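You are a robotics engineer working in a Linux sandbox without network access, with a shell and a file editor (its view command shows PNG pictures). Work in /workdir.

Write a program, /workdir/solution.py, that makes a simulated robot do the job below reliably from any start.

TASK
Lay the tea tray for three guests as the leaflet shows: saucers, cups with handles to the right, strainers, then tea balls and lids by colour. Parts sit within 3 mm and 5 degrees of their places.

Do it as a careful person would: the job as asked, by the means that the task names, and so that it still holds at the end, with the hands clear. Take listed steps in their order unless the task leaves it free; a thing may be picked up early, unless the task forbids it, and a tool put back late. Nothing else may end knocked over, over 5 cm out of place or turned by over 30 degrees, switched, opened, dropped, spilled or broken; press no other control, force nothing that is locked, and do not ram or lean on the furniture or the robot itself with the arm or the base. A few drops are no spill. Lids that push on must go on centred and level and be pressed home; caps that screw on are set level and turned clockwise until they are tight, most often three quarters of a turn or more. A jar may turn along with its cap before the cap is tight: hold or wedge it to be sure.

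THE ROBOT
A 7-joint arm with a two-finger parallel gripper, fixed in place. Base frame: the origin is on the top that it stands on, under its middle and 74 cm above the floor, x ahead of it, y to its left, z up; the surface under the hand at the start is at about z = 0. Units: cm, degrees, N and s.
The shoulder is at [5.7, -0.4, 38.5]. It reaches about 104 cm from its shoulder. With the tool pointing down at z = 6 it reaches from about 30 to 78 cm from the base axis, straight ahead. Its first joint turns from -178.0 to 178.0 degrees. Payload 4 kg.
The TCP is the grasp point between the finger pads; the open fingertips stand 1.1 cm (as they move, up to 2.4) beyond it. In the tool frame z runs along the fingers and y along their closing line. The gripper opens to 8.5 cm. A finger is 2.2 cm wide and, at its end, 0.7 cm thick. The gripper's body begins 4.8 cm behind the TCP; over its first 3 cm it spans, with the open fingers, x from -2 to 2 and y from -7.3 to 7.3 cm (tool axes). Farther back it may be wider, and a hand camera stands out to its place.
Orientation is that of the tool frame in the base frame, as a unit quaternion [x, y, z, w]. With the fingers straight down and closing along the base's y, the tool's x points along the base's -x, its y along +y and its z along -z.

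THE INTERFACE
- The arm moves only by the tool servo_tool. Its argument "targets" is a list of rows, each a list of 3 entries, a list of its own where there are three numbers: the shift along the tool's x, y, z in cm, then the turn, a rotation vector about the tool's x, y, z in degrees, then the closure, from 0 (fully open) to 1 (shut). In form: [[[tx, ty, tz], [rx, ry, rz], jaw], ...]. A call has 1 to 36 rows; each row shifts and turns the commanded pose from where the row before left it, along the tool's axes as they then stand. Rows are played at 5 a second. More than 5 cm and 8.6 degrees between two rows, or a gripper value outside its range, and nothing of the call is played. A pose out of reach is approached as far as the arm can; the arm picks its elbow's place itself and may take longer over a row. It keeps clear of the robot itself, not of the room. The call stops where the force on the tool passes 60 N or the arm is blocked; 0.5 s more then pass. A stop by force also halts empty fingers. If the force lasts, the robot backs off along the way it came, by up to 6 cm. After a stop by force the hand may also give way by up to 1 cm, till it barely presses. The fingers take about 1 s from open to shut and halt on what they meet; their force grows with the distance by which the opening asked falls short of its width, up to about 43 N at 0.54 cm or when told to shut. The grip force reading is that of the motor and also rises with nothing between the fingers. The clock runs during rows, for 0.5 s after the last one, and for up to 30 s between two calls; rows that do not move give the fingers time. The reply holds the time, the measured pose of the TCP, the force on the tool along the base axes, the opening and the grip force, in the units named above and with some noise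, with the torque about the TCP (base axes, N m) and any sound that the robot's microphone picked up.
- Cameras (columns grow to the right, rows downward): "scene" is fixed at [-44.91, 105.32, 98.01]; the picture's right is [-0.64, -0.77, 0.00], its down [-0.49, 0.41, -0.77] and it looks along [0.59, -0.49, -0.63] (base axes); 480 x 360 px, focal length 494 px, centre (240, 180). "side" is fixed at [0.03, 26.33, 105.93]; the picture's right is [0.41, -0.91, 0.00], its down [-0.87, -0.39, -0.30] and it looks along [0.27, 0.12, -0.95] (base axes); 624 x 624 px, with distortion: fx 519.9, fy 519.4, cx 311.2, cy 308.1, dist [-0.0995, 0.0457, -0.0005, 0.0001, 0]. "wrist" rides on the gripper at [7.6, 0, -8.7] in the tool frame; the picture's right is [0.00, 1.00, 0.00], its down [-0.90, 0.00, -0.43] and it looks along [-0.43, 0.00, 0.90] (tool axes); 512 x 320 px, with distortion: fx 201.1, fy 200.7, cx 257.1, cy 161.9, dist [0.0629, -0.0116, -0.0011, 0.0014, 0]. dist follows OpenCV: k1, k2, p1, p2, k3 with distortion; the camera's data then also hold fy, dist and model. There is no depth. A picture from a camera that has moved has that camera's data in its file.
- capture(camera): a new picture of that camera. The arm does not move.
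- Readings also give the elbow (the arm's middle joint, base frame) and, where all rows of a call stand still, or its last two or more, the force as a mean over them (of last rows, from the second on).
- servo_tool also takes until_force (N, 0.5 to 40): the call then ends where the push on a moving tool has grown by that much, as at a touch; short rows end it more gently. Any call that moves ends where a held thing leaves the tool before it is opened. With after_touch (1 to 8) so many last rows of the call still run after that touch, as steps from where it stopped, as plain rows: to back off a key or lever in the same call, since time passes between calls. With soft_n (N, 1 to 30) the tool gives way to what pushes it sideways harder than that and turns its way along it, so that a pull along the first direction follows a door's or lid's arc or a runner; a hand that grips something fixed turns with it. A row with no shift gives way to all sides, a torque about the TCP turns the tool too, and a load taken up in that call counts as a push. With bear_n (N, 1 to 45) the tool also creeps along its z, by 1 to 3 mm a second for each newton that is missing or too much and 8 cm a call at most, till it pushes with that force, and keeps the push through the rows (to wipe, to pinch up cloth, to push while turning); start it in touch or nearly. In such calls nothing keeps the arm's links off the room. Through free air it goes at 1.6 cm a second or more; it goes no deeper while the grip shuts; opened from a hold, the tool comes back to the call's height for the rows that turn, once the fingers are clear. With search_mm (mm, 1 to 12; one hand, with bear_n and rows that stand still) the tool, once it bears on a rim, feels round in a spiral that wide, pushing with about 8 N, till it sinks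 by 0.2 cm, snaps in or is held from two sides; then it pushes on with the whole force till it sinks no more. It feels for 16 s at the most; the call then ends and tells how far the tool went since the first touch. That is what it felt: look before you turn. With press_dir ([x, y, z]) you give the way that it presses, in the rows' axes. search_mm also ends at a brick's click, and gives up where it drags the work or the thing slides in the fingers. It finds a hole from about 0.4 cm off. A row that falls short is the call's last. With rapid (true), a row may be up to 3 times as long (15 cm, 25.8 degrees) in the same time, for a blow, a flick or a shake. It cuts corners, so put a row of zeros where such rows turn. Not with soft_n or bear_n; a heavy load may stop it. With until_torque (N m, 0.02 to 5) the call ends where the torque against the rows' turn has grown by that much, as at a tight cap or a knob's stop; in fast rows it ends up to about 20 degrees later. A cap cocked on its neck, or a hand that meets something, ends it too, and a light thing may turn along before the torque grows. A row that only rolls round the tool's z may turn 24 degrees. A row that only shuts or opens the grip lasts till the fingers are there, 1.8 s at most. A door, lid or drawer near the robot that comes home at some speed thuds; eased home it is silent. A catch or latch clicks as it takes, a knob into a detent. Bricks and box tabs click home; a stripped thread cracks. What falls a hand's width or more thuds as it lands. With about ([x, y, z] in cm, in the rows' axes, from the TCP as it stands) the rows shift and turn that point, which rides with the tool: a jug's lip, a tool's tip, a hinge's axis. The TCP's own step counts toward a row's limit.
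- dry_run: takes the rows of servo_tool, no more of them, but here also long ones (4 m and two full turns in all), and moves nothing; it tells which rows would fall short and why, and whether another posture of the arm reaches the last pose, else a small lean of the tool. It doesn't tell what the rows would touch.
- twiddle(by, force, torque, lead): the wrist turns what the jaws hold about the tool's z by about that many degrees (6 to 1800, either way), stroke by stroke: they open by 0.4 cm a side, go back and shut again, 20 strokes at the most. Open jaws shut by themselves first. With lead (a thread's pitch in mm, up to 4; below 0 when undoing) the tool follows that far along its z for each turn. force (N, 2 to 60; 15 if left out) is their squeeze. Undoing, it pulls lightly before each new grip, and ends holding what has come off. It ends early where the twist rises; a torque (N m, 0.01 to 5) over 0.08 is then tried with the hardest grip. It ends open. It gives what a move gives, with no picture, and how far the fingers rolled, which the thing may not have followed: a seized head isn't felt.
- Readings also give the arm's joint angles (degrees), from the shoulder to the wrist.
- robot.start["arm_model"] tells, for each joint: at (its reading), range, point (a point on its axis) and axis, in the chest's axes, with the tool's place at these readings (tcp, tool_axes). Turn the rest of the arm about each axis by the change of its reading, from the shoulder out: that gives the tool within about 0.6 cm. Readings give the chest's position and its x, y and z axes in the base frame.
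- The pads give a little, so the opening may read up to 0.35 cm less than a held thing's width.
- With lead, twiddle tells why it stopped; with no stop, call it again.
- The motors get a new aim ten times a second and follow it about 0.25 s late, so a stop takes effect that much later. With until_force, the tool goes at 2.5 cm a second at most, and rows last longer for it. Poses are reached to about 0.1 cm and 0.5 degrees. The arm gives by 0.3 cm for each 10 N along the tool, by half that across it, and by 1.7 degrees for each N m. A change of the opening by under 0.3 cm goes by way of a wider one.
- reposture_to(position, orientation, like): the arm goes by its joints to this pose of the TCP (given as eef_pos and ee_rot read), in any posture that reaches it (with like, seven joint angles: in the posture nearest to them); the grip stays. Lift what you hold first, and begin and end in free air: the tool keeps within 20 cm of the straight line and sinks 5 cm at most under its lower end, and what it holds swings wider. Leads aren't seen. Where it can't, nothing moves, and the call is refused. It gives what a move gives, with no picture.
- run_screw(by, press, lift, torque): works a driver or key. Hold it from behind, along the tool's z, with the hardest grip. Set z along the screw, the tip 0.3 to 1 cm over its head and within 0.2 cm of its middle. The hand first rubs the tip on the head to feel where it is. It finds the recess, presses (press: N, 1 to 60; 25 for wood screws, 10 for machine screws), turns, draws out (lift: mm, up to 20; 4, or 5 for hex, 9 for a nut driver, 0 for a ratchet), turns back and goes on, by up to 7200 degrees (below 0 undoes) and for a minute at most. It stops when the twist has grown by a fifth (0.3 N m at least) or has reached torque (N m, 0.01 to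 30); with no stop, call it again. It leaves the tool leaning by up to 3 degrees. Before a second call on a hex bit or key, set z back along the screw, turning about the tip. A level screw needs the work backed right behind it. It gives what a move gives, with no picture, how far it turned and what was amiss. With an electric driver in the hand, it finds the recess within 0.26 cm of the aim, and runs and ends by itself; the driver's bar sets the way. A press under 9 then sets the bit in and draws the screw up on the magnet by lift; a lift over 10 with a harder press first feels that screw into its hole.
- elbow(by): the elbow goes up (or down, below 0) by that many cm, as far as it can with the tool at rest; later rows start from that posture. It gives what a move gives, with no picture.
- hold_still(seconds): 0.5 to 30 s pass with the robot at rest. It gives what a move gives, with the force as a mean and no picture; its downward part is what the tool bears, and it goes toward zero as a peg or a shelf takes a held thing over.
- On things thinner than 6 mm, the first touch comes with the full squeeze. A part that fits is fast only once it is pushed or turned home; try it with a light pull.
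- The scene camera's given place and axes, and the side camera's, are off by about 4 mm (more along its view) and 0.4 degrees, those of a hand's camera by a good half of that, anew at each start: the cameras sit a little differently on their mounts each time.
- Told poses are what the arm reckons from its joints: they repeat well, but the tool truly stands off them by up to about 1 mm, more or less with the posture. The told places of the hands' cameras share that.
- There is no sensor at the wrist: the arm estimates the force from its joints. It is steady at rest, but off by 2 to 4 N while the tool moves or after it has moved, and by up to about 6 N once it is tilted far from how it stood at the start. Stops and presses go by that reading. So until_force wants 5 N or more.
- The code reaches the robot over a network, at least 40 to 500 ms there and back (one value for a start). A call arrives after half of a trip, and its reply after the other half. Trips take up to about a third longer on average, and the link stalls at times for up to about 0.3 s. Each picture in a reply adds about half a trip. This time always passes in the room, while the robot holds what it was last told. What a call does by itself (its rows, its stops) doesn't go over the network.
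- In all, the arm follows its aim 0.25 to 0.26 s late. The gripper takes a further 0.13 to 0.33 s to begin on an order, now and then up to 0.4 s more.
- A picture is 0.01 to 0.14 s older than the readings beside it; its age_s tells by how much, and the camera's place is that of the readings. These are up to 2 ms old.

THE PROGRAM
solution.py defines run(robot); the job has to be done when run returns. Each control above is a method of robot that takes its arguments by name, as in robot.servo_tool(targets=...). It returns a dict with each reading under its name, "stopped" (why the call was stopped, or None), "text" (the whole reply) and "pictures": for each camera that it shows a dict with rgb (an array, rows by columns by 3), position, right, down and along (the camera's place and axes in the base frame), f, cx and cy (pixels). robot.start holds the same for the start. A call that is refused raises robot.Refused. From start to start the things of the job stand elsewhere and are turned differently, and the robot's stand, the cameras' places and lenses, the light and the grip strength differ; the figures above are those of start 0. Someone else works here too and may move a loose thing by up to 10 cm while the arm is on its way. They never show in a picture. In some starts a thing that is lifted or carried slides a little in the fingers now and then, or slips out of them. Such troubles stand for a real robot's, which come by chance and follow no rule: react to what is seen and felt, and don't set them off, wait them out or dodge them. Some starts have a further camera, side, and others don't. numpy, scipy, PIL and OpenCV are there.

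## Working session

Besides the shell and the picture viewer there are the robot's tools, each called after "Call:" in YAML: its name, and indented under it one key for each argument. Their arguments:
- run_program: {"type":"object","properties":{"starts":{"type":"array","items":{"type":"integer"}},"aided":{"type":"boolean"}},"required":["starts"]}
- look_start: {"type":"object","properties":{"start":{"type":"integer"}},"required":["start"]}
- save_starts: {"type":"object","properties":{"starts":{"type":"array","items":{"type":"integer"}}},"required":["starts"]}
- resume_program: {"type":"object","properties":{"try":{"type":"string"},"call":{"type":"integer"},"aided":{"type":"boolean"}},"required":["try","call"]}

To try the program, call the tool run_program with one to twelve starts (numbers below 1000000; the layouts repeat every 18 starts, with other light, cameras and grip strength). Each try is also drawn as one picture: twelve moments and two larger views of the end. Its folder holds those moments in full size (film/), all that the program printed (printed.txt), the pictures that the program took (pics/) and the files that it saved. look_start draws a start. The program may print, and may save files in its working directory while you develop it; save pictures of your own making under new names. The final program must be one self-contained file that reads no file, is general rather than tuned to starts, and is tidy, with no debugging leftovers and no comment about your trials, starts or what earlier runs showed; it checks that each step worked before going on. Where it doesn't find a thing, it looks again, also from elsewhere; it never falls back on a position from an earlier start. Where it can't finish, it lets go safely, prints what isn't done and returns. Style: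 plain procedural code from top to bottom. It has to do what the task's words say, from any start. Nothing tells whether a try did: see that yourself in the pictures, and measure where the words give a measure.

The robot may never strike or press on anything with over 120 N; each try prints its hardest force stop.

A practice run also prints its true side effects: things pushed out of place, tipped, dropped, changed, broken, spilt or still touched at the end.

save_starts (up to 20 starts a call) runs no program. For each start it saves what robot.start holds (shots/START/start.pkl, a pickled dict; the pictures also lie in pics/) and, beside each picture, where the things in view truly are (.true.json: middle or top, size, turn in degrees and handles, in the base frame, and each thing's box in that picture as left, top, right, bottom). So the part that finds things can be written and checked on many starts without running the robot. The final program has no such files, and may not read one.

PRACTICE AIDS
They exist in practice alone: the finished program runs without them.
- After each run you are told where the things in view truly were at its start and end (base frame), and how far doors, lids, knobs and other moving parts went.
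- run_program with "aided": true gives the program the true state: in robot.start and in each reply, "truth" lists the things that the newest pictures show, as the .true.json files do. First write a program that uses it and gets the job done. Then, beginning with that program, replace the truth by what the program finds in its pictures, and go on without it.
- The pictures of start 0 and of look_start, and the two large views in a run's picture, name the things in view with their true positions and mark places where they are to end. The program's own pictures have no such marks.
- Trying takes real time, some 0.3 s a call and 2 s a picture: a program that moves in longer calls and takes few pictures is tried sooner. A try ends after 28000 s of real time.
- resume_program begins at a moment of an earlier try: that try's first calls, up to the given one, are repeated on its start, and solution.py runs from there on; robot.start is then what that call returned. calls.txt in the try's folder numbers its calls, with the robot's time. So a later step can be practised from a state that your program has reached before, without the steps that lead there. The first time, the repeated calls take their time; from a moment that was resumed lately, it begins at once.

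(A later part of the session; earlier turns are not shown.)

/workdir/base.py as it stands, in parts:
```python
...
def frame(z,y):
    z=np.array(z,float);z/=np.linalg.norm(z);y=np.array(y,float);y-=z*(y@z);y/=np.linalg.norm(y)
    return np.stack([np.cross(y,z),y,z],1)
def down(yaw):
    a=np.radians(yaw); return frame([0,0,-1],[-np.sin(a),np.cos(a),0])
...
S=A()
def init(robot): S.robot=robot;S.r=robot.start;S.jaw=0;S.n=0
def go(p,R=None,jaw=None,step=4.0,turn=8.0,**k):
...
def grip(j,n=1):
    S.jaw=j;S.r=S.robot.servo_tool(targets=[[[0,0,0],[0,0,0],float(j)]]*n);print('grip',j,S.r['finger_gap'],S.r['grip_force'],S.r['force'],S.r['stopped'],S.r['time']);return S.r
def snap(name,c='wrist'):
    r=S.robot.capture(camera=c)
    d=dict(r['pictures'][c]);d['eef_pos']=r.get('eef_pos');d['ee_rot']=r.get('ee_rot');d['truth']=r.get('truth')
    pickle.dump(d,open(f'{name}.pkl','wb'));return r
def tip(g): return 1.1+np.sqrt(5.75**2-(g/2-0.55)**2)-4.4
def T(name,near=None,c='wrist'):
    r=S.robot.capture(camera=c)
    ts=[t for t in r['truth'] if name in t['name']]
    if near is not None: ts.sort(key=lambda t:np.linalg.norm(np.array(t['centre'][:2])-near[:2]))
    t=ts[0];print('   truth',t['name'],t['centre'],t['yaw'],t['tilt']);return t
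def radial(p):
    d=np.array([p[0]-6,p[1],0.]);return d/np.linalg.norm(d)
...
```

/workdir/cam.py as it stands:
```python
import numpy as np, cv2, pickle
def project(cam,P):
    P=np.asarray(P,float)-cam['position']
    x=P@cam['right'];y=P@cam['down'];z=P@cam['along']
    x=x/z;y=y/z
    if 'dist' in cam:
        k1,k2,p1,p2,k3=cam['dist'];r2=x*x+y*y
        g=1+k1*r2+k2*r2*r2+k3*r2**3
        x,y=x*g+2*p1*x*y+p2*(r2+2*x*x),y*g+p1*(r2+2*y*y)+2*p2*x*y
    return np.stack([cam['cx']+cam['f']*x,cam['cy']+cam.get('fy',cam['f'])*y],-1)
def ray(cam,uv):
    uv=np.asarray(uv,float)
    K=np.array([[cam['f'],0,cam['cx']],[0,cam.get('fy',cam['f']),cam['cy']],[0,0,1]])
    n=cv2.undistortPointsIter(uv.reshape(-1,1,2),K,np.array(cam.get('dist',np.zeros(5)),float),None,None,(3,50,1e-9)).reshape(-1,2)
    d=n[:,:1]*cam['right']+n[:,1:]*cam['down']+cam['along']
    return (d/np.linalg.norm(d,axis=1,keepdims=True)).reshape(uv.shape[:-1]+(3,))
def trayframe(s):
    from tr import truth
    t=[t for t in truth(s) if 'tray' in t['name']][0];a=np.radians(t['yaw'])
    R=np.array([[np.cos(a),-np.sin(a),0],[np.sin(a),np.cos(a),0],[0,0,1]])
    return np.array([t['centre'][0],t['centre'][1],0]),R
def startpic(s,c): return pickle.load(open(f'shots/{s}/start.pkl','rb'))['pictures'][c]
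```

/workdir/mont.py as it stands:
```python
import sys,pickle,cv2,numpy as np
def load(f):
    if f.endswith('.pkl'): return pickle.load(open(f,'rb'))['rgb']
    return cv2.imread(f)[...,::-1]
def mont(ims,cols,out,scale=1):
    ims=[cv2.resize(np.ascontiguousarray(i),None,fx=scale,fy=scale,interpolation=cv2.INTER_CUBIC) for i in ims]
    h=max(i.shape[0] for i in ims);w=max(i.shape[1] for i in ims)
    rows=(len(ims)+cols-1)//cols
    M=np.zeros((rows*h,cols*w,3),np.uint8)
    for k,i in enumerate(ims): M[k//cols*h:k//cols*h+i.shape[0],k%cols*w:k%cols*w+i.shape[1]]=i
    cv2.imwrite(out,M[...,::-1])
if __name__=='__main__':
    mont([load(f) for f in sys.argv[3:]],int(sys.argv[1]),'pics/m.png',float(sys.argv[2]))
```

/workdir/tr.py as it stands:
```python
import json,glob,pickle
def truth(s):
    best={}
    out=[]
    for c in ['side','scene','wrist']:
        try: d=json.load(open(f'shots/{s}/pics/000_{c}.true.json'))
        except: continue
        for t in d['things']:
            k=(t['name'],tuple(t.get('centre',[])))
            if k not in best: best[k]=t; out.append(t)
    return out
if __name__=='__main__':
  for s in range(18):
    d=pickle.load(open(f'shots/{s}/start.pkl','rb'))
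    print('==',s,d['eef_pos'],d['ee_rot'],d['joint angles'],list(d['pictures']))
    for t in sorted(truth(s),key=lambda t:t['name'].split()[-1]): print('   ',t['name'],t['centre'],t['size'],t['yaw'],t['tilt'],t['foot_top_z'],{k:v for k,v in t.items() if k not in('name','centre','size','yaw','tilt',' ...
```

Call:
run_program:
  starts: [0]
  aided: true

```text
start 0: the program ran to its end; ended at 78 s after 41 calls; force stops 0; side effects: none; picture: runs/005_start0/film.png
truly, at the start (base frame, cm): bamboo tea tray middle [37.8, 40.0, 2.4], turned -90.0 degrees; saucer middle [41.8, 75.0, 1.9], turned -90.0 degrees; yellow tea cup middle [31.2, 2.2, 4.5], turned -109.0 degrees; tea strainer middle [29.7, 17.8, 3.2], turned -173.0 degrees; yellow tea ball middle [17.1, 61.4, 2.2], turned -47.0 degrees; yellow cup lid middle [13.5, 39.0, 1.8], turned -24.0 degrees; saucer middle [29.3, 75.0, 1.9], turned -90.0 degrees; red tea cup middle [42.3, 16.2, 4.5], turned -90.0 degrees; tea strainer middle [22.3, 19.0, 3.2], turned -90.0 degrees; red tea ball middle [22.4, 63.3, 2.2], turned 118.0 degrees; red cup lid middle [26.3, 27.2, 2.6], turned -88.0 degrees; saucer middle [40.3, 63.5, 1.9], turned -90.0 degrees; green tea cup middle [55.8, 11.8, 3.6], turned 30.0 degrees; tea strainer middle [21.3, 9.5, 3.2], turned -90.0 degrees; green tea ball middle [29.5, 67.6, 2.2], turned -74.0 degrees; green cup lid middle [22.8, 50.0, 2.6], turned -90.0 degrees
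truly, at the end (base frame, cm): bamboo tea tray middle [40.5, 53.4, 2.4], turned -96.0 degrees; saucer middle [41.8, 75.0, 1.9], turned -90.0 degrees; yellow tea cup middle [31.2, 2.2, 4.5], turned -109.0 degrees; tea strainer middle [29.7, 17.8, 3.2], turned -173.0 degrees; yellow tea ball middle [17.1, 61.4, 2.2], turned -47.0 degrees; yellow cup lid middle [13.5, 39.0, 1.8], turned -24.0 degrees; saucer middle [29.3, 75.0, 1.9], turned -90.0 degrees; red tea cup middle [42.3, 16.2, 4.5], turned -90.0 degrees; tea strainer middle [22.3, 19.0, 3.2], turned -90.0 degrees; red tea ball middle [22.4, 63.3, 2.2], turned 118.0 degrees; red cup lid middle [26.3, 27.2, 2.6], turned -88.0 degrees; saucer middle [42.3, 66.1, 2.9], turned -95.0 degrees; green tea cup middle [55.8, 11.8, 3.6], turned 30.0 degrees; tea strainer middle [21.3, 9.5, 3.2], turned -90.0 degrees; green tea ball middle [29.5, 67.6, 2.2], turned -74.0 degrees; green cup lid middle [22.8, 50.0, 2.6], turned -90.0 degrees
 [40.3 63.5  5.1] err [-0.02  0.07  0.06] 0.38 F [1.4, 0.6, -1.3] gap 0.0 33.3 None [56.3, 86.7, -44.0, 19.0, 44.9, 80.0, 150.3] [] t 34.2
go [40.3 63.5  2.9] err [0.03 0.06 1.18] 0.16 F [0.1, -0.5, 0.5] gap 0.0 33.1 stopped in row 15: the force on the tool changed by as much as was asked; the commanded pose now lies on the row's line, as far along as the tool got [56.1, 87.3, -43.6, 19.8, 45.0, 78.5, 150.1] [] t 38.1
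PROBE well 1.69 [0.3, -0.5, -0.3]
go [40.3 63.5  8.1] err [-0.03 -0.08  0.01] 0.37 F [-1.9, -0.5, -0.7] gap 0.0 32.9 None [55.1, 83.3, -43.8, 22.3, 44.0, 80.3, 149.5] [] t 41.0
[[-0.87984746  0.45906223  0.12300535]
 [ 0.47525619  0.84986739  0.22772128]
 [ 0.          0.25881905 -0.96592583]]
go [40.3 63.5 10.9] err [0.05 0.05 0.1 ] 0.34 F [0.1, 0.0, -1.8] gap 3.61 0.0 None [49.0, 67.3, -32.1, 58.0, 39.9, 48.5, 68.7] [] t 43.7
go [38.51 60.19  6.2 ] err [-0.03 -0.04 -0.08] 0.17 F [-1.8, 1.6, -0.6] gap 3.61 0.0 None [48.2, 66.9, -28.5, 69.5, 42.7, 38.0, 62.4] [] t 45.0
go [38.51 60.19  4.1 ] err [-0.02  0.03  0.05] 0.24 F [-2.1, 0.4, -0.9] gap 3.61 0.1 None [48.6, 68.9, -27.7, 68.8, 43.2, 36.7, 62.1] [] t 50.9
tips mid [-1.52708769 -2.75624106  1.0283706 ]
go [38.49 60.22  4.2 ] err [ 0.    0.01 -0.04] 0.24 F [-2.2, 0.4, -1.0] gap 3.61 0.0 None [48.6, 68.9, -27.7, 68.8, 43.2, 36.7, 62.1] [] t 52.0
grip 1 1.2 42.1 [-3.1, -5.9, 7.2] None 53.9
grip 1 1.15 43.0 [-2.3, -4.3, 7.1] None 55.2
   truth saucer [40.6, 64.1, 2.2] -89.0 7
go [38.49 60.22  9.15] err [-0.03 -0.08 -0.68] 1.28 F [-0.3, -0.4, -0.9] gap 0.48 40.5 None [47.8, 65.5, -30.2, 67.9, 40.9, 42.4, 64.5] [] t 58.4
   truth saucer [39.7, 62.6, 3.5] -80.0 44
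go [33.49 45.22 12.15] err [-0.07 -0.01 -0.04] 0.24 F [-2.4, 1.9, -1.9] gap 0.39 39.0 None [42.7, 46.4, -23.6, 105.1, 46.5, 22.1, 52.1] [] t 61.5
   truth saucer [41.8, 75.0, 1.9] -90.0 0
   truth saucer [41.8, 75.0, 1.9] -90.0 0
go [38.49 60.22  6.15] err [0.06 0.   0.  ] 0.42 F [-1.8, 1.1, 1.3] gap 0.0 34.4 stopped in row 5: the held thing left the tool; the commanded pose is now the measured one [47.9, 67.1, -28.8, 69.2, 42.5, 38.2, 62.7] [] t 71.6
go [38.49 60.22  4.25] err [-0.04  0.07  0.26] 0.37 F [-2.3, -1.6, 6.0] gap 0.0 34.6 None [49.0, 68.4, -27.4, 69.0, 43.3, 36.8, 61.6] [] t 73.3
grip 0.5764705882352941 3.61 0.1 [-1.8, 0.3, 1.7] None 75.5
go [38.49 60.22 10.15] err [-0.04 -0.09 -0.3 ] 0.37 F [-0.8, -0.3, -1.6] gap 3.61 0.1 None [47.3, 63.6, -30.3, 69.8, 41.3, 41.1, 64.0] [] t 77.0
   truth saucer [42.3, 66.1, 2.9] -95.0 2
```

```bash
cd /workdir; cut -c1-220 runs/005_start0/printed.txt | head -22; python3 mont.py 2 1.5 runs/005_start0/g{0,1,2,3}.pkl
```

```text
go [36 50 20] err [ 0.07 -0.08 -0.04] 0.17 F [-0.7, -0.8, -0.9] gap 0.0 33.4 None [36.2, 57.8, -50.1, 71.2, 43.6, 69.9, 133.1] [] t 4.0
go [27.  40.   4.3] err [-0.05  0.05  0.06] 0.17 F [-1.3, 0.1, -0.8] gap 0.0 33.2 None [38.3, 60.1, -37.5, 104.5, 59.4, 37.6, 107.4] [] t 6.2
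go [27.  40.   2.1] err [0.02 0.01 1.18] 0.17 F [-0.2, -0.5, 0.6] gap 0.0 32.9 stopped in row 14: the force on the tool changed by as much as was asked; the commanded pose now lies on the row's line, as far along as the 
PROBE mat 0.8799999999999999 [-0.2, -0.5, 0.1]
go [27.  40.   7.3] err [-0.03 -0.02 -0.02] 0.42 F [-0.5, -1.1, -1.5] gap 0.0 32.7 None [36.6, 57.2, -40.5, 104.7, 56.3, 40.9, 110.3] [] t 13.4
go [37.8 45.  10. ] err [-0.04  0.03  0.01] 0.36 F [-2.1, 1.6, -2.5] gap 0.0 32.5 None [31.6, 62.7, -45.1, 82.6, 49.7, 56.1, 130.0] [] t 15.1
go [37.8 50.4  5. ] err [ 0.01  0.12 -0.01] 0.28 F [-1.0, 0.5, -1.0] gap 0.0 33.5 None [38.3, 70.9, -43.0, 71.0, 50.6, 57.1, 131.1] [] t 16.4
go [37.8 50.4  2.8] err [ 0.05 -0.01  1.08] 0.49 F [-2.0, 1.1, 1.2] gap 0.0 33.5 stopped in row 15: the force on the tool changed by as much as was asked; the commanded pose now lies on the row's line, as far along as th
PROBE tray floor 1.48 [-2.0, 1.2, 0.6]
go [37.8 50.4  8. ] err [-0.05 -0.02  0.02] 0.26 F [-1.2, 0.4, -1.2] gap 0.0 33.5 None [37.4, 68.1, -44.4, 71.5, 48.9, 59.2, 132.1] [] t 23.1
go [35.  50.4  5.3] err [ 0.02 -0.03 -0.03] 0.48 F [-0.7, -0.9, -3.5] gap 0.0 33.6 None [39.9, 69.1, -42.4, 75.2, 50.8, 55.2, 127.4] [] t 24.4
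go [35.  50.4  3.1] err [0.02 0.05 1.17] 0.37 F [-1.1, -0.3, -2.1] gap 0.0 33.4 stopped in row 15: the force on the tool changed by as much as was asked; the commanded pose now lies on the row's line, as far along as the
PROBE ring 1.8699999999999997 [-1.2, 0.0, -1.8]
go [35.  50.4  8.3] err [ 0.02 -0.04  0.  ] 0.26 F [-0.6, -0.9, -0.2] gap 0.0 33.3 None [39.0, 66.4, -43.9, 75.3, 48.8, 57.5, 128.2] [] t 31.2
go [38 56 10] err [-0.03 -0.03 -0.06] 0.26 F [-0.4, -0.4, -0.7] gap 0.0 33.2 None [43.7, 71.2, -45.0, 56.5, 46.2, 67.7, 136.6] [] t 32.5
go [40.3 63.5  5.1] err [-0.02  0.07  0.06] 0.38 F [1.4, 0.6, -1.3] gap 0.0 33.3 None [56.3, 86.7, -44.0, 19.0, 44.9, 80.0, 150.3] [] t 34.2
go [40.3 63.5  2.9] err [0.03 0.06 1.18] 0.16 F [0.1, -0.5, 0.5] gap 0.0 33.1 stopped in row 15: the force on the tool changed by as much as was asked; the commanded pose now lies on the row's line, as far along as the t
PROBE well 1.69 [0.3, -0.5, -0.3]
go [40.3 63.5  8.1] err [-0.03 -0.08  0.01] 0.37 F [-1.9, -0.5, -0.7] gap 0.0 32.9 None [55.1, 83.3, -43.8, 22.3, 44.0, 80.3, 149.5] [] t 41.0
[[-0.87984746  0.45906223  0.12300535]
 [ 0.47525619  0.84986739  0.22772128]
 [ 0.          0.25881905 -0.96592583]]
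```

View /workdir/runs/005_start0/film.png

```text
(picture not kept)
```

View /workdir/pics/m.png

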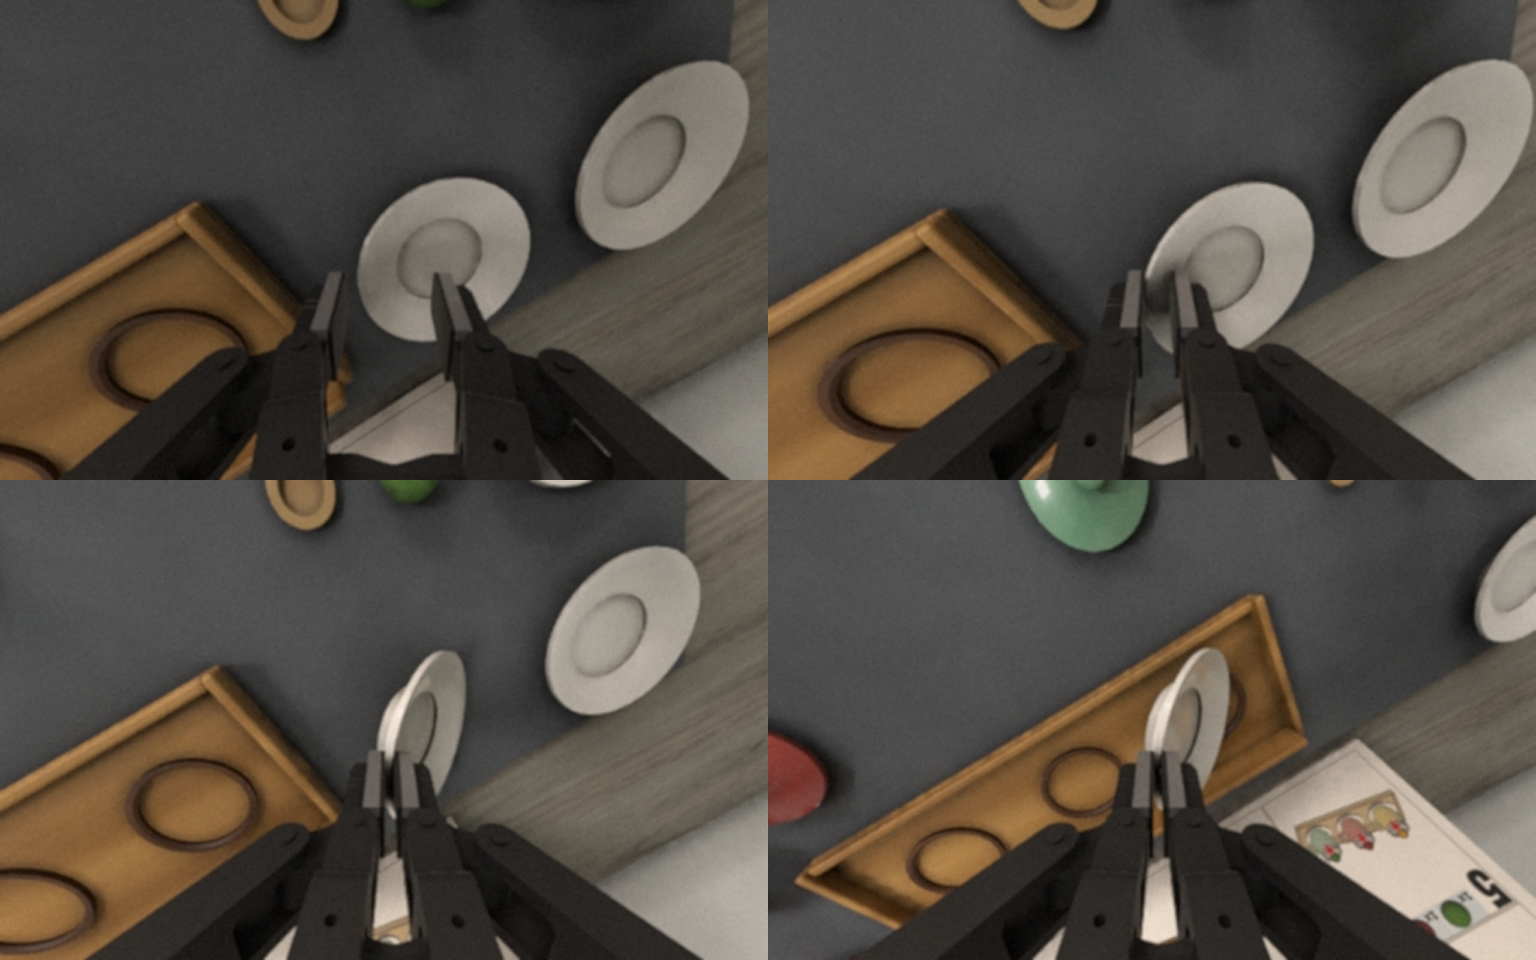

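```bash
cd /workdir; cat base.py > solution.py; cat >> solution.py <<'E'
def chord(c,dd,thd,sq,hc=1.2):
    c=np.array(c);d=radial(c);th=np.radians(thd)
    R=frame(d*np.sin(th)-Z*np.cos(th),np.cross(Z,d))
    g=2*np.sqrt(4.4**2-dd**2)
    # leading pad edge crosses rim height at offset dd; leading tip corner at height hc
    e=c-d*dd+Z*1.82
    corner=e+R[:,2]*(1.82-hc)/np.cos(th)
    p=corner+R[:,0]*1.1-R[:,2]*tip(g)
    print('=== chord',dd,thd,sq,g)
    go(p+Z*8-d*1,R,jaw=0)
    go(p-R[:,2]*2,R);go(p,R,step=0.5);go(p,R);T('saucer',c)
    grip(1-(g-sq)/8.5);grip(S.jaw,2);T('saucer',c)
    go(p+Z*4,R,step=1);T('saucer',c);snap('b%d'%S.n);S.n+=1
    S.r=S.robot.hold_still(seconds=10);print(S.r['finger_gap']);T('saucer',c)
    go(p+Z*8-d*10,R);go(p+Z*4,R);T('saucer',c)
    go(p+Z*0.1,R,step=0.5);grip(0);go(p+Z*6,R);t=T('saucer',c)
    return [t['centre'][0],t['centre'][1],0.9]
def run(robot):
    init(robot)
    go([30,50,20],down(60))
    c=chord([29.3,75,0.9],1.8,20,0.25)
    c=chord(c,1.5,20,0.25)
    c=chord(c,1.6,20,1)
    c=chord([41.8,75,0.9],2.1,25,0.25)
E
```

```text
(no output)
```

Call:
run_program:
  starts: [0]
  aided: true

```text
start 0: the program ran to its end; ended at 150 s after 81 calls; force stops 0; side effects: none; picture: runs/006_start0/film.png
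truly, at the start (base frame, cm): bamboo tea tray middle [37.8, 40.0, 2.4], turned -90.0 degrees; saucer middle [41.8, 75.0, 1.9], turned -90.0 degrees; yellow tea cup middle [31.2, 2.2, 4.5], turned -109.0 degrees; tea strainer middle [29.7, 17.8, 3.2], turned -173.0 degrees; yellow tea ball middle [17.1, 61.4, 2.2], turned -47.0 degrees; yellow cup lid middle [13.5, 39.0, 1.8], turned -24.0 degrees; saucer middle [29.3, 75.0, 1.9], turned -90.0 degrees; red tea cup middle [42.3, 16.2, 4.5], turned -90.0 degrees; tea strainer middle [22.3, 19.0, 3.2], turned -90.0 degrees; red tea ball middle [22.4, 63.3, 2.2], turned 118.0 degrees; red cup lid middle [26.3, 27.2, 2.6], turned -88.0 degrees; saucer middle [40.3, 63.5, 1.9], turned -90.0 degrees; green tea cup middle [55.8, 11.8, 3.6], turned 30.0 degrees; tea strainer middle [21.3, 9.5, 3.2], turned -90.0 degrees; green tea ball middle [29.5, 67.6, 2.2], turned -74.0 degrees; green cup lid middle [22.8, 50.0, 2.6], turned -90.0 degrees
truly, at the end (base frame, cm): bamboo tea tray middle [37.8, 40.0, 2.4], turned -90.0 degrees; saucer middle [42.1, 75.3, 1.9], turned -91.0 degrees; yellow tea cup middle [31.2, 2.2, 4.5], turned -109.0 degrees; tea strainer middle [29.7, 17.8, 3.2], turned -173.0 degrees; yellow tea ball middle [17.1, 61.4, 2.2], turned -47.0 degrees; yellow cup lid middle [13.5, 39.0, 1.8], turned -24.0 degrees; saucer middle [29.8, 76.3, 1.9], turned -83.0 degrees; red tea cup middle [42.3, 16.2, 4.5], turned -90.0 degrees; tea strainer middle [22.3, 19.0, 3.2], turned -90.0 degrees; red tea ball middle [22.4, 63.3, 2.2], turned 118.0 degrees; red cup lid middle [26.3, 27.2, 2.6], turned -88.0 degrees; saucer middle [40.3, 63.5, 1.9], turned -90.0 degrees; green tea cup middle [55.8, 11.8, 3.6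], turned 30.0 degrees; tea strainer middle [21.3, 9.5, 3.2], turned -90.0 degrees; green tea ball middle [29.5, 67.6, 2.2], turned -74.0 degrees; green cup lid middle [22.8, 50.0, 2.6], turned -90.0 degrees
.0 0
go [25.99 64.15 10.87] err [-0.01  0.08  0.15] 0.46 F [-1.3, -0.6, -2.6] gap 8.23 38.8 None [51.3, 64.1, -43.2, 78.8, 64.9, 40.5, 136.1] [] t 105.7
go [28.96 73.7   6.87] err [-0.02 -0.21 -0.13] 0.33 F [-2.0, 0.1, -1.4] gap 8.23 38.2 None [57.6, 78.3, -46.6, 49.9, 59.8, 49.1, 153.3] [] t 107.9
   truth saucer [29.7, 76.1, 5.7] -83.0 0
go [28.96 73.7   2.97] err [0.01 0.03 0.02] 0.43 F [-2.7, 0.5, 0.3] gap 8.23 38.6 None [58.5, 81.8, -45.1, 48.1, 60.5, 46.7, 152.7] [] t 111.0
grip 0 8.51 0.1 [-3.3, 0.3, 0.2] None 112.5
go [28.96 73.7   8.87] err [-0.06 -0.03  0.02] 0.34 F [-0.2, 0.1, -1.2] gap 8.51 0.1 None [57.9, 76.3, -46.3, 49.9, 58.6, 50.5, 153.6] [] t 113.8
   truth saucer [29.8, 76.3, 1.9] -83.0 0
=== chord 2.1 25 0.25 7.733045971672483
go [39.91 71.03 10.9 ] err [-0.05  0.11 -0.  ] 0.35 F [-0.5, -0.1, 1.1] gap 8.51 0.0 None [48.9, 74.6, -46.2, 52.2, 60.8, 46.1, 150.9] [] t 116.0
go [39.97 71.17  4.71] err [ 0.09  0.01 -0.03] 0.25 F [-2.0, -0.1, 0.8] gap 8.51 0.0 None [49.9, 79.6, -42.9, 51.7, 63.2, 40.5, 148.5] [] t 117.3
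go [40.34 71.93  2.9 ] err [-0.06 -0.08 -0.08] 0.16 F [-1.1, 0.4, -0.7] gap 8.51 0.1 None [50.8, 82.2, -43.0, 48.2, 62.9, 40.5, 150.2] [] t 119.0
go [40.34 71.93  2.9 ] err [ 0.   -0.    0.05] 0.12 F [-1.6, -0.1, -0.1] gap 8.51 0.1 None [50.9, 82.2, -43.1, 47.9, 62.8, 40.7, 150.5] [] t 120.1
   truth saucer [41.8, 75.0, 1.9] -90.0 0
grip 0.11964165039147268 7.56 0.2 [-2.2, -0.7, -2.3] None 122.2
grip 0.11964165039147268 7.56 0.6 [-1.9, -0.5, -2.6] None 123.6
   truth saucer [41.9, 75.1, 1.9] -91.0 0
go [40.34 71.93  6.9 ] err [ 0.01 -0.01  0.03] 0.12 F [-1.4, -0.9, 0.0] gap 7.53 0.2 None [50.3, 78.6, -44.1, 49.2, 61.2, 43.4, 151.3] [] t 125.9
   truth saucer [41.9, 75.1, 1.9] -91.0 0
7.53
   truth saucer [41.9, 75.1, 1.9] -91.0 0
go [36.03 62.91 10.9 ] err [ 0.03 -0.02 -0.05] 0.25 F [-1.7, -1.0, -0.3] gap 7.53 0.0 None [44.7, 63.7, -38.9, 79.4, 68.7, 33.3, 131.2] [] t 140.4
go [40.34 71.93  6.9 ] err [-0.25  0.05 -0.09] 0.49 F [-1.9, 0.7, -0.3] gap 7.53 0.0 None [50.3, 79.1, -45.1, 48.6, 61.3, 44.1, 151.9] [] t 141.9
   truth saucer [41.9, 75.1, 1.9] -91.0 0
go [40.34 71.93  3.  ] err [0.13 0.05 0.12] 0.5 F [-2.6, 1.5, -0.5] gap 8.48 1.3 None [50.8, 82.0, -42.8, 48.4, 62.9, 40.1, 150.0] [] t 145.9
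grip 0 8.51 0.1 [-1.9, 1.8, -1.6] None 147.5
go [40.34 71.93  8.9 ] err [ 0.11 -0.06 -0.06] 0.54 F [-0.7, -0.6, -2.3] gap 8.51 0.1 None [50.0, 77.3, -45.2, 48.7, 59.8, 45.5, 153.3] [] t 148.8
   truth saucer [42.1, 75.3, 1.9] -91.0 0
```

```bash
cd /workdir; d=$(ls -d runs/*|tail -1); cut -c1-100 $d/printed.txt | grep -v '^go'; python3 mont.py 2 1.5 $d/b?.pkl
```

```text
=== chord 1.8 20 0.25 8.029943959953894
   truth saucer [29.3, 75.0, 1.9] -90.0 0
grip 0.08471247529954196 7.81 4.8 [-1.1, -2.5, 2.1] None 12.5
grip 0.08471247529954196 7.81 5.2 [-1.1, -2.5, 2.1] None 13.9
   truth saucer [29.4, 75.2, 1.9] -92.0 0
   truth saucer [29.2, 74.6, 1.9] -94.0 0
7.84
   truth saucer [29.2, 74.6, 1.9] -94.0 0
   truth saucer [29.2, 74.6, 1.9] -94.0 0
grip 0 8.51 0.1 [-1.5, -0.3, -1.0] None 39.7
   truth saucer [29.4, 75.2, 1.9] -94.0 0
=== chord 1.5 20 0.25 8.272847151978574
   truth saucer [29.4, 75.2, 1.9] -94.0 0
grip 0.056135629178991286 8.12 0.1 [-0.6, 1.5, -0.8] None 49.7
grip 0.056135629178991286 8.12 0.1 [-0.5, 1.2, -0.7] None 51.0
   truth saucer [29.5, 75.2, 1.9] -94.0 0
   truth saucer [29.5, 75.2, 1.9] -94.0 0
8.12
   truth saucer [29.5, 75.2, 1.9] -94.0 0
   truth saucer [29.5, 75.2, 1.9] -94.0 0
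grip 0 8.51 0.1 [-0.9, 0.2, -1.3] None 75.6
   truth saucer [29.8, 76.4, 1.9] -83.0 0
=== chord 1.6 20 1 8.19756061276768
   truth saucer [29.8, 76.4, 1.9] -83.0 0
grip 0.1532281632038024 8.23 39.0 [-0.1, 0.8, 0.8] None 86.2
grip 0.1532281632038024 8.23 38.5 [-0.1, 1.2, 1.5] None 87.6
   truth saucer [29.8, 76.4, 1.9] -83.0 0
   truth saucer [29.8, 76.3, 5.7] -83.0 0
8.23
   truth saucer [29.8, 76.3, 5.7] -83.0 0
   truth saucer [29.7, 76.1, 5.7] -83.0 0
grip 0 8.51 0.1 [-3.3, 0.3, 0.2] None 112.5
   truth saucer [29.8, 76.3, 1.9] -83.0 0
=== chord 2.1 25 0.25 7.733045971672483
   truth saucer [41.8, 75.0, 1.9] -90.0 0
grip 0.11964165039147268 7.56 0.2 [-2.2, -0.7, -2.3] None 122.2
grip 0.11964165039147268 7.56 0.6 [-1.9, -0.5, -2.6] None 123.6
   truth saucer [41.9, 75.1, 1.9] -91.0 0
   truth saucer [41.9, 75.1, 1.9] -91.0 0
7.53
   truth saucer [41.9, 75.1, 1.9] -91.0 0
   truth saucer [41.9, 75.1, 1.9] -91.0 0
grip 0 8.51 0.1 [-1.9, 1.8, -1.6] None 147.5
   truth saucer [42.1, 75.3, 1.9] -91.0 0
```

```bash
cd /workdir; cat > handchk.py <<'E'
from cam import *
from mont import mont
from scipy.spatial.transform import Rotation as Rot
def tip(g): return 1.1+np.sqrt(5.75**2-(g/2-0.55)**2)-4.4
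def hand(g):
    t=tip(g);b=[]
    for s in (-1,1):
        for x in (-1.1,0,1.1):
            for back,thick in ((0,.75),(.9,.8),(1.8,1.2),(2.7,1.6),(3.7,2.2)):
                b+= [(x,s*g/2,t-back,0),(x,s*(g/2+thick),t-back,0)]
        for x in (-1,1):
            for k in np.linspace(0,1,4):
                b.append((x,s*((1-k)*(g/2+2.2)+k*(5.3+g/10)),(1-k)*(t-5.1)+k*(-7.3-g/6),1.0))
    b+=[(0,0,-10,4.2),(0,0,-14,4.4)]+[(0,0,z,4.6) for z in (-18,-22,-26,-30,-33)]
    b+=[(8.2,y,-10,2.2) for y in (-1,1)]+[(5.8,y,-17,2.8) for y in (-2.5,0,2.5)]
    return np.array(b,float)
ims=[]
for s,c in ((8,'side'),(13,'side'),(6,'side'),(9,'side'),(11,'side'),(13,'scene'),(5,'scene'),(17,'scene')):
    d=pickle.load(open(f'shots/{s}/start.pkl','rb'));cam=d['pictures'][c]
    R=Rot.from_quat(d['ee_rot']).as_matrix();b=hand(8.5);P=b[:,:3]@R.T+d['eef_pos']
    uv=project(cam,P);c0=project(cam,np.array(d['eef_pos'])+[0,0,12]);k=3.5
    im=cv2.warpAffine(cam['rgb'],np.array([[k,0,250-k*c0[0]],[0,k,300-k*c0[1]]]),(500,600),flags=cv2.INTER_CUBIC)
    im=np.clip(im*1.7,0,255).astype(np.uint8)
    for (u,v),p,r in zip(uv,P,b[:,3]):
        cv2.circle(im,(int(250+k*(u-c0[0])),int(300+k*(v-c0[1]))),max(1,int(k*r*cam['f']/((p-cam['position'])@cam['along']))),(0,255,255),1)
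    ims.append(im)
mont(ims,4,'pics/m.png')
E
python3 handchk.py
```

```text
(no output)
```

View /workdir/pics/m.png

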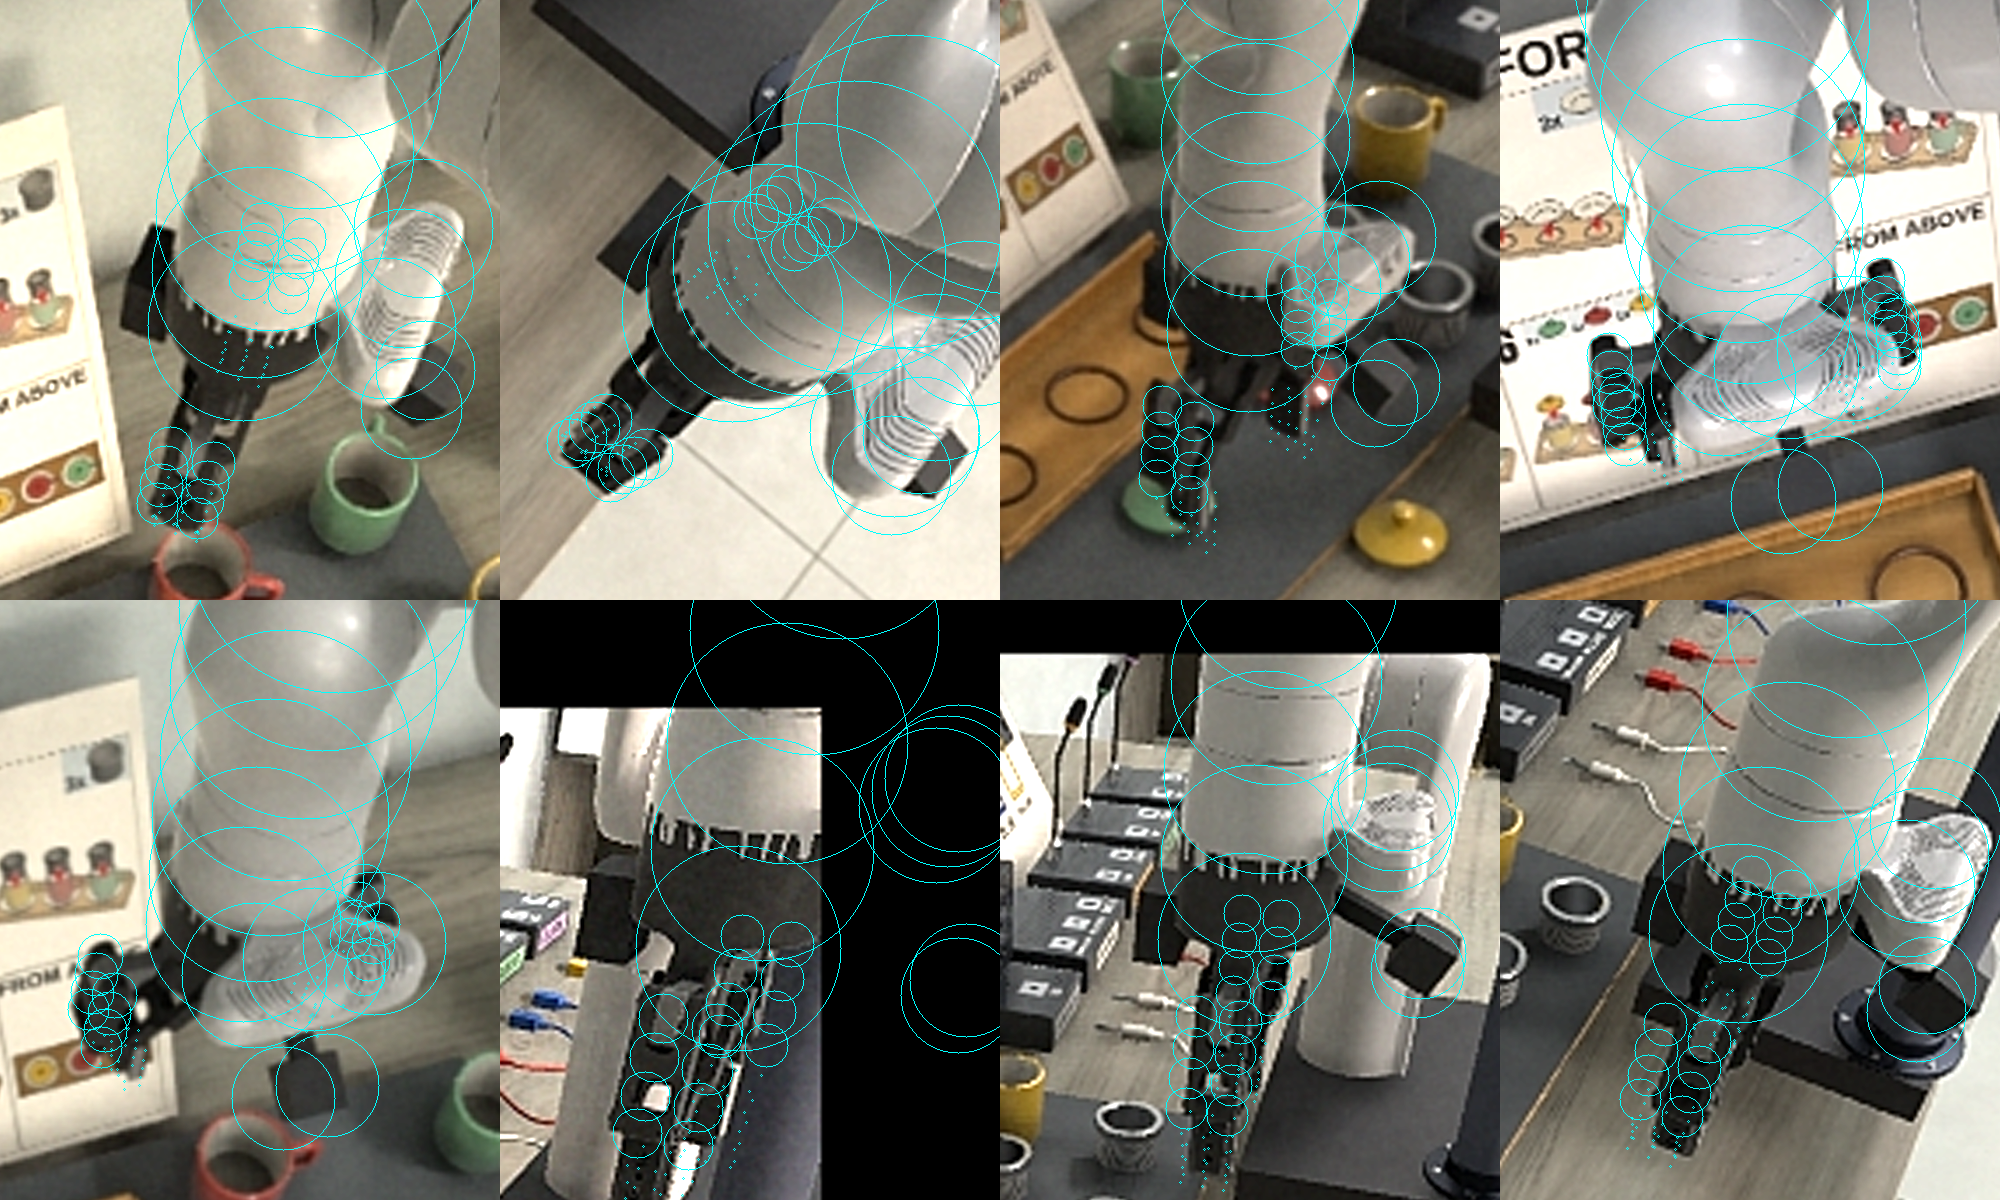

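```bash
cd /workdir; cat > colstat.py <<'E'
from cam import *
from tr import truth
import collections
st=collections.defaultdict(list)
for s in range(18):
  o,R=trayframe(s)
  for c in ('wrist','scene','side'):
    cam=startpic(s,c);im=cv2.GaussianBlur(cam['rgb'].astype(np.float32),(0,0),1)+4
    L=np.log(im);a=L[...,0]-L[...,1];b=L[...,1]-L[...,2]
    ok=(np.hypot(a,b)<0.35)&(im.mean(2)>45)
    a0,b0=np.median(a[ok]),np.median(b[ok]);st[c,'cast'].append((a0,b0,np.median(im[ok])))
    def add(n,P):
        u,v=project(cam,P)
        if 3<u<im.shape[1]-3 and 3<v<(180 if c=='wrist' else im.shape[0]-3): st[c,n].append((a[int(v),int(u)]-a0,b[int(v),int(u)]-b0,im[int(v),int(u)].mean()/np.median(im[ok])))
    for t in truth(s):
        n=t['name'];p=np.array(t['centre'])
        if 'ball' in n: add(n,p)
        if 'lid' in n:
            for d in ([1.7,0,0],[-1.7,0,0]):add(n,p+d)
        if 'saucer' in n: add(n,p+[0,3,.4])
    for u in (-10.5,0,10.5,5,-5): add('tray',o+R@[u,0,1.5])
    for u in (-10,0,10): add('mat',o+R@[u,-7.5,.9]);add('table',o+R@[u*2-15,-35,0])
for k in sorted(st):
    v=np.array(st[k]);print(k,len(v),' | '.join(' '.join('%.2f'%x for x in np.percentile(v[:,i],[8,50,92])) for i in range(3)),' hue %.0f %.0f %.0f'%tuple(np.percentile(np.degrees(np.arctan2(v[:,1],v[:,0])),[8,50,92])))
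E
python3 colstat.py
```

```text
('scene', 'cast') 18 -0.01 0.02 0.07 | 0.04 0.07 0.10 | 84.89 97.04 107.73  hue 49 70 99
('scene', 'green cup lid') 36 -0.32 -0.26 -0.15 | 0.09 0.18 0.21 | 0.64 0.81 1.31  hue 143 147 154
('scene', 'green tea ball') 18 -0.33 -0.29 -0.23 | 0.35 0.57 0.63 | 0.34 0.59 0.66  hue 115 118 122
('scene', 'mat') 54 -0.05 -0.04 -0.01 | -0.08 -0.06 -0.04 | 0.45 0.52 0.61  hue -132 -124 -99
('scene', 'red cup lid') 36 0.27 0.62 0.81 | -0.02 0.04 0.08 | 0.44 0.56 1.25  hue -5 4 6
('scene', 'red tea ball') 18 0.57 0.85 0.92 | 0.03 0.06 0.10 | 0.32 0.55 0.65  hue 2 5 7
('scene', 'saucer') 54 -0.01 0.00 0.01 | -0.01 0.00 0.02 | 1.13 1.32 1.51  hue -159 13 98
('scene', 'table') 44 0.01 0.04 0.05 | 0.03 0.05 0.07 | 0.80 0.90 0.99  hue 37 56 73
('scene', 'tray') 90 0.25 0.28 0.30 | 0.44 0.49 0.52 | 0.69 0.78 0.86  hue 58 60 62
('scene', 'yellow cup lid') 36 0.09 0.16 0.19 | 0.30 0.64 0.82 | 0.69 0.88 1.41  hue 71 76 78
('scene', 'yellow tea ball') 18 0.19 0.21 0.24 | 0.59 0.92 1.10 | 0.46 0.83 1.00  hue 72 77 78
('side', 'cast') 18 -0.02 0.01 0.04 | 0.03 0.07 0.10 | 87.65 97.35 106.47  hue 67 80 105
('side', 'green cup lid') 36 -0.32 -0.28 -0.21 | 0.10 0.19 0.21 | 0.60 0.84 1.13  hue 140 146 150
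('side', 'green tea ball') 18 -0.33 -0.31 -0.29 | 0.56 0.59 0.62 | 0.48 0.64 0.72  hue 117 118 119
('side', 'mat') 54 -0.05 -0.03 -0.01 | -0.07 -0.05 -0.03 | 0.45 0.51 0.61  hue -141 -121 -93
('side', 'red cup lid') 36 0.38 0.65 0.80 | -0.01 0.06 0.10 | 0.42 0.60 0.91  hue -1 5 8
('side', 'red tea ball') 18 0.79 0.86 0.90 | 0.01 0.04 0.08 | 0.46 0.62 0.70  hue 1 2 5
('side', 'saucer') 54 -0.00 0.01 0.02 | -0.01 0.01 0.02 | 1.11 1.29 1.43  hue -95 43 99
('side', 'table') 54 0.02 0.04 0.06 | -0.01 0.06 0.07 | 0.71 0.86 1.00  hue -20 51 59
('side', 'tray') 90 0.26 0.28 0.30 | 0.46 0.50 0.54 | 0.67 0.78 0.90  hue 59 60 62
('side', 'yellow cup lid') 36 0.12 0.17 0.20 | 0.30 0.72 0.86 | 0.68 0.88 1.36  hue 68 76 78
('side', 'yellow tea ball') 18 0.21 0.23 0.25 | 0.80 0.93 0.98 | 0.69 0.90 1.07  hue 74 76 77
('wrist', 'cast') 18 -0.02 0.04 0.08 | 0.04 0.09 0.14 | 74.77 85.52 98.56  hue 58 68 118
('wrist', 'green cup lid') 18 -0.33 -0.31 -0.25 | 0.13 0.18 0.21 | 0.75 1.10 1.68  hue 144 151 156
('wrist', 'green tea ball') 7 -0.35 -0.33 -0.16 | 0.18 0.58 0.60 | 0.62 0.84 1.07  hue -9 120 122
('wrist', 'mat') 39 -0.06 -0.05 -0.03 | -0.09 -0.07 -0.04 | 0.57 0.67 0.90  hue -138 -123 -116
('wrist', 'red cup lid') 18 0.38 0.65 0.72 | -0.03 0.04 0.09 | 0.59 0.80 1.20  hue -4 4 8
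('wrist', 'red tea ball') 5 0.81 0.82 0.86 | -0.02 0.00 0.03 | 0.68 0.87 0.92  hue -1 0 2
('wrist', 'saucer') 13 -0.02 -0.00 0.01 | -0.03 -0.01 0.02 | 1.45 2.02 2.26  hue -147 -80 76
('wrist', 'table') 16 0.01 0.02 0.03 | 0.00 0.01 0.03 | 0.93 1.10 1.24  hue 8 21 52
('wrist', 'tray') 58 0.25 0.27 0.29 | 0.44 0.49 0.52 | 0.85 1.00 1.36  hue 60 61 63
('wrist', 'yellow cup lid') 16 0.11 0.15 0.18 | 0.34 0.66 0.84 | 0.82 1.28 1.64  hue 72 77 79
('wrist', 'yellow tea ball') 6 0.18 0.19 0.21 | 0.82 0.87 0.96 | 1.07 1.38 1.49  hue 77 77 79
```

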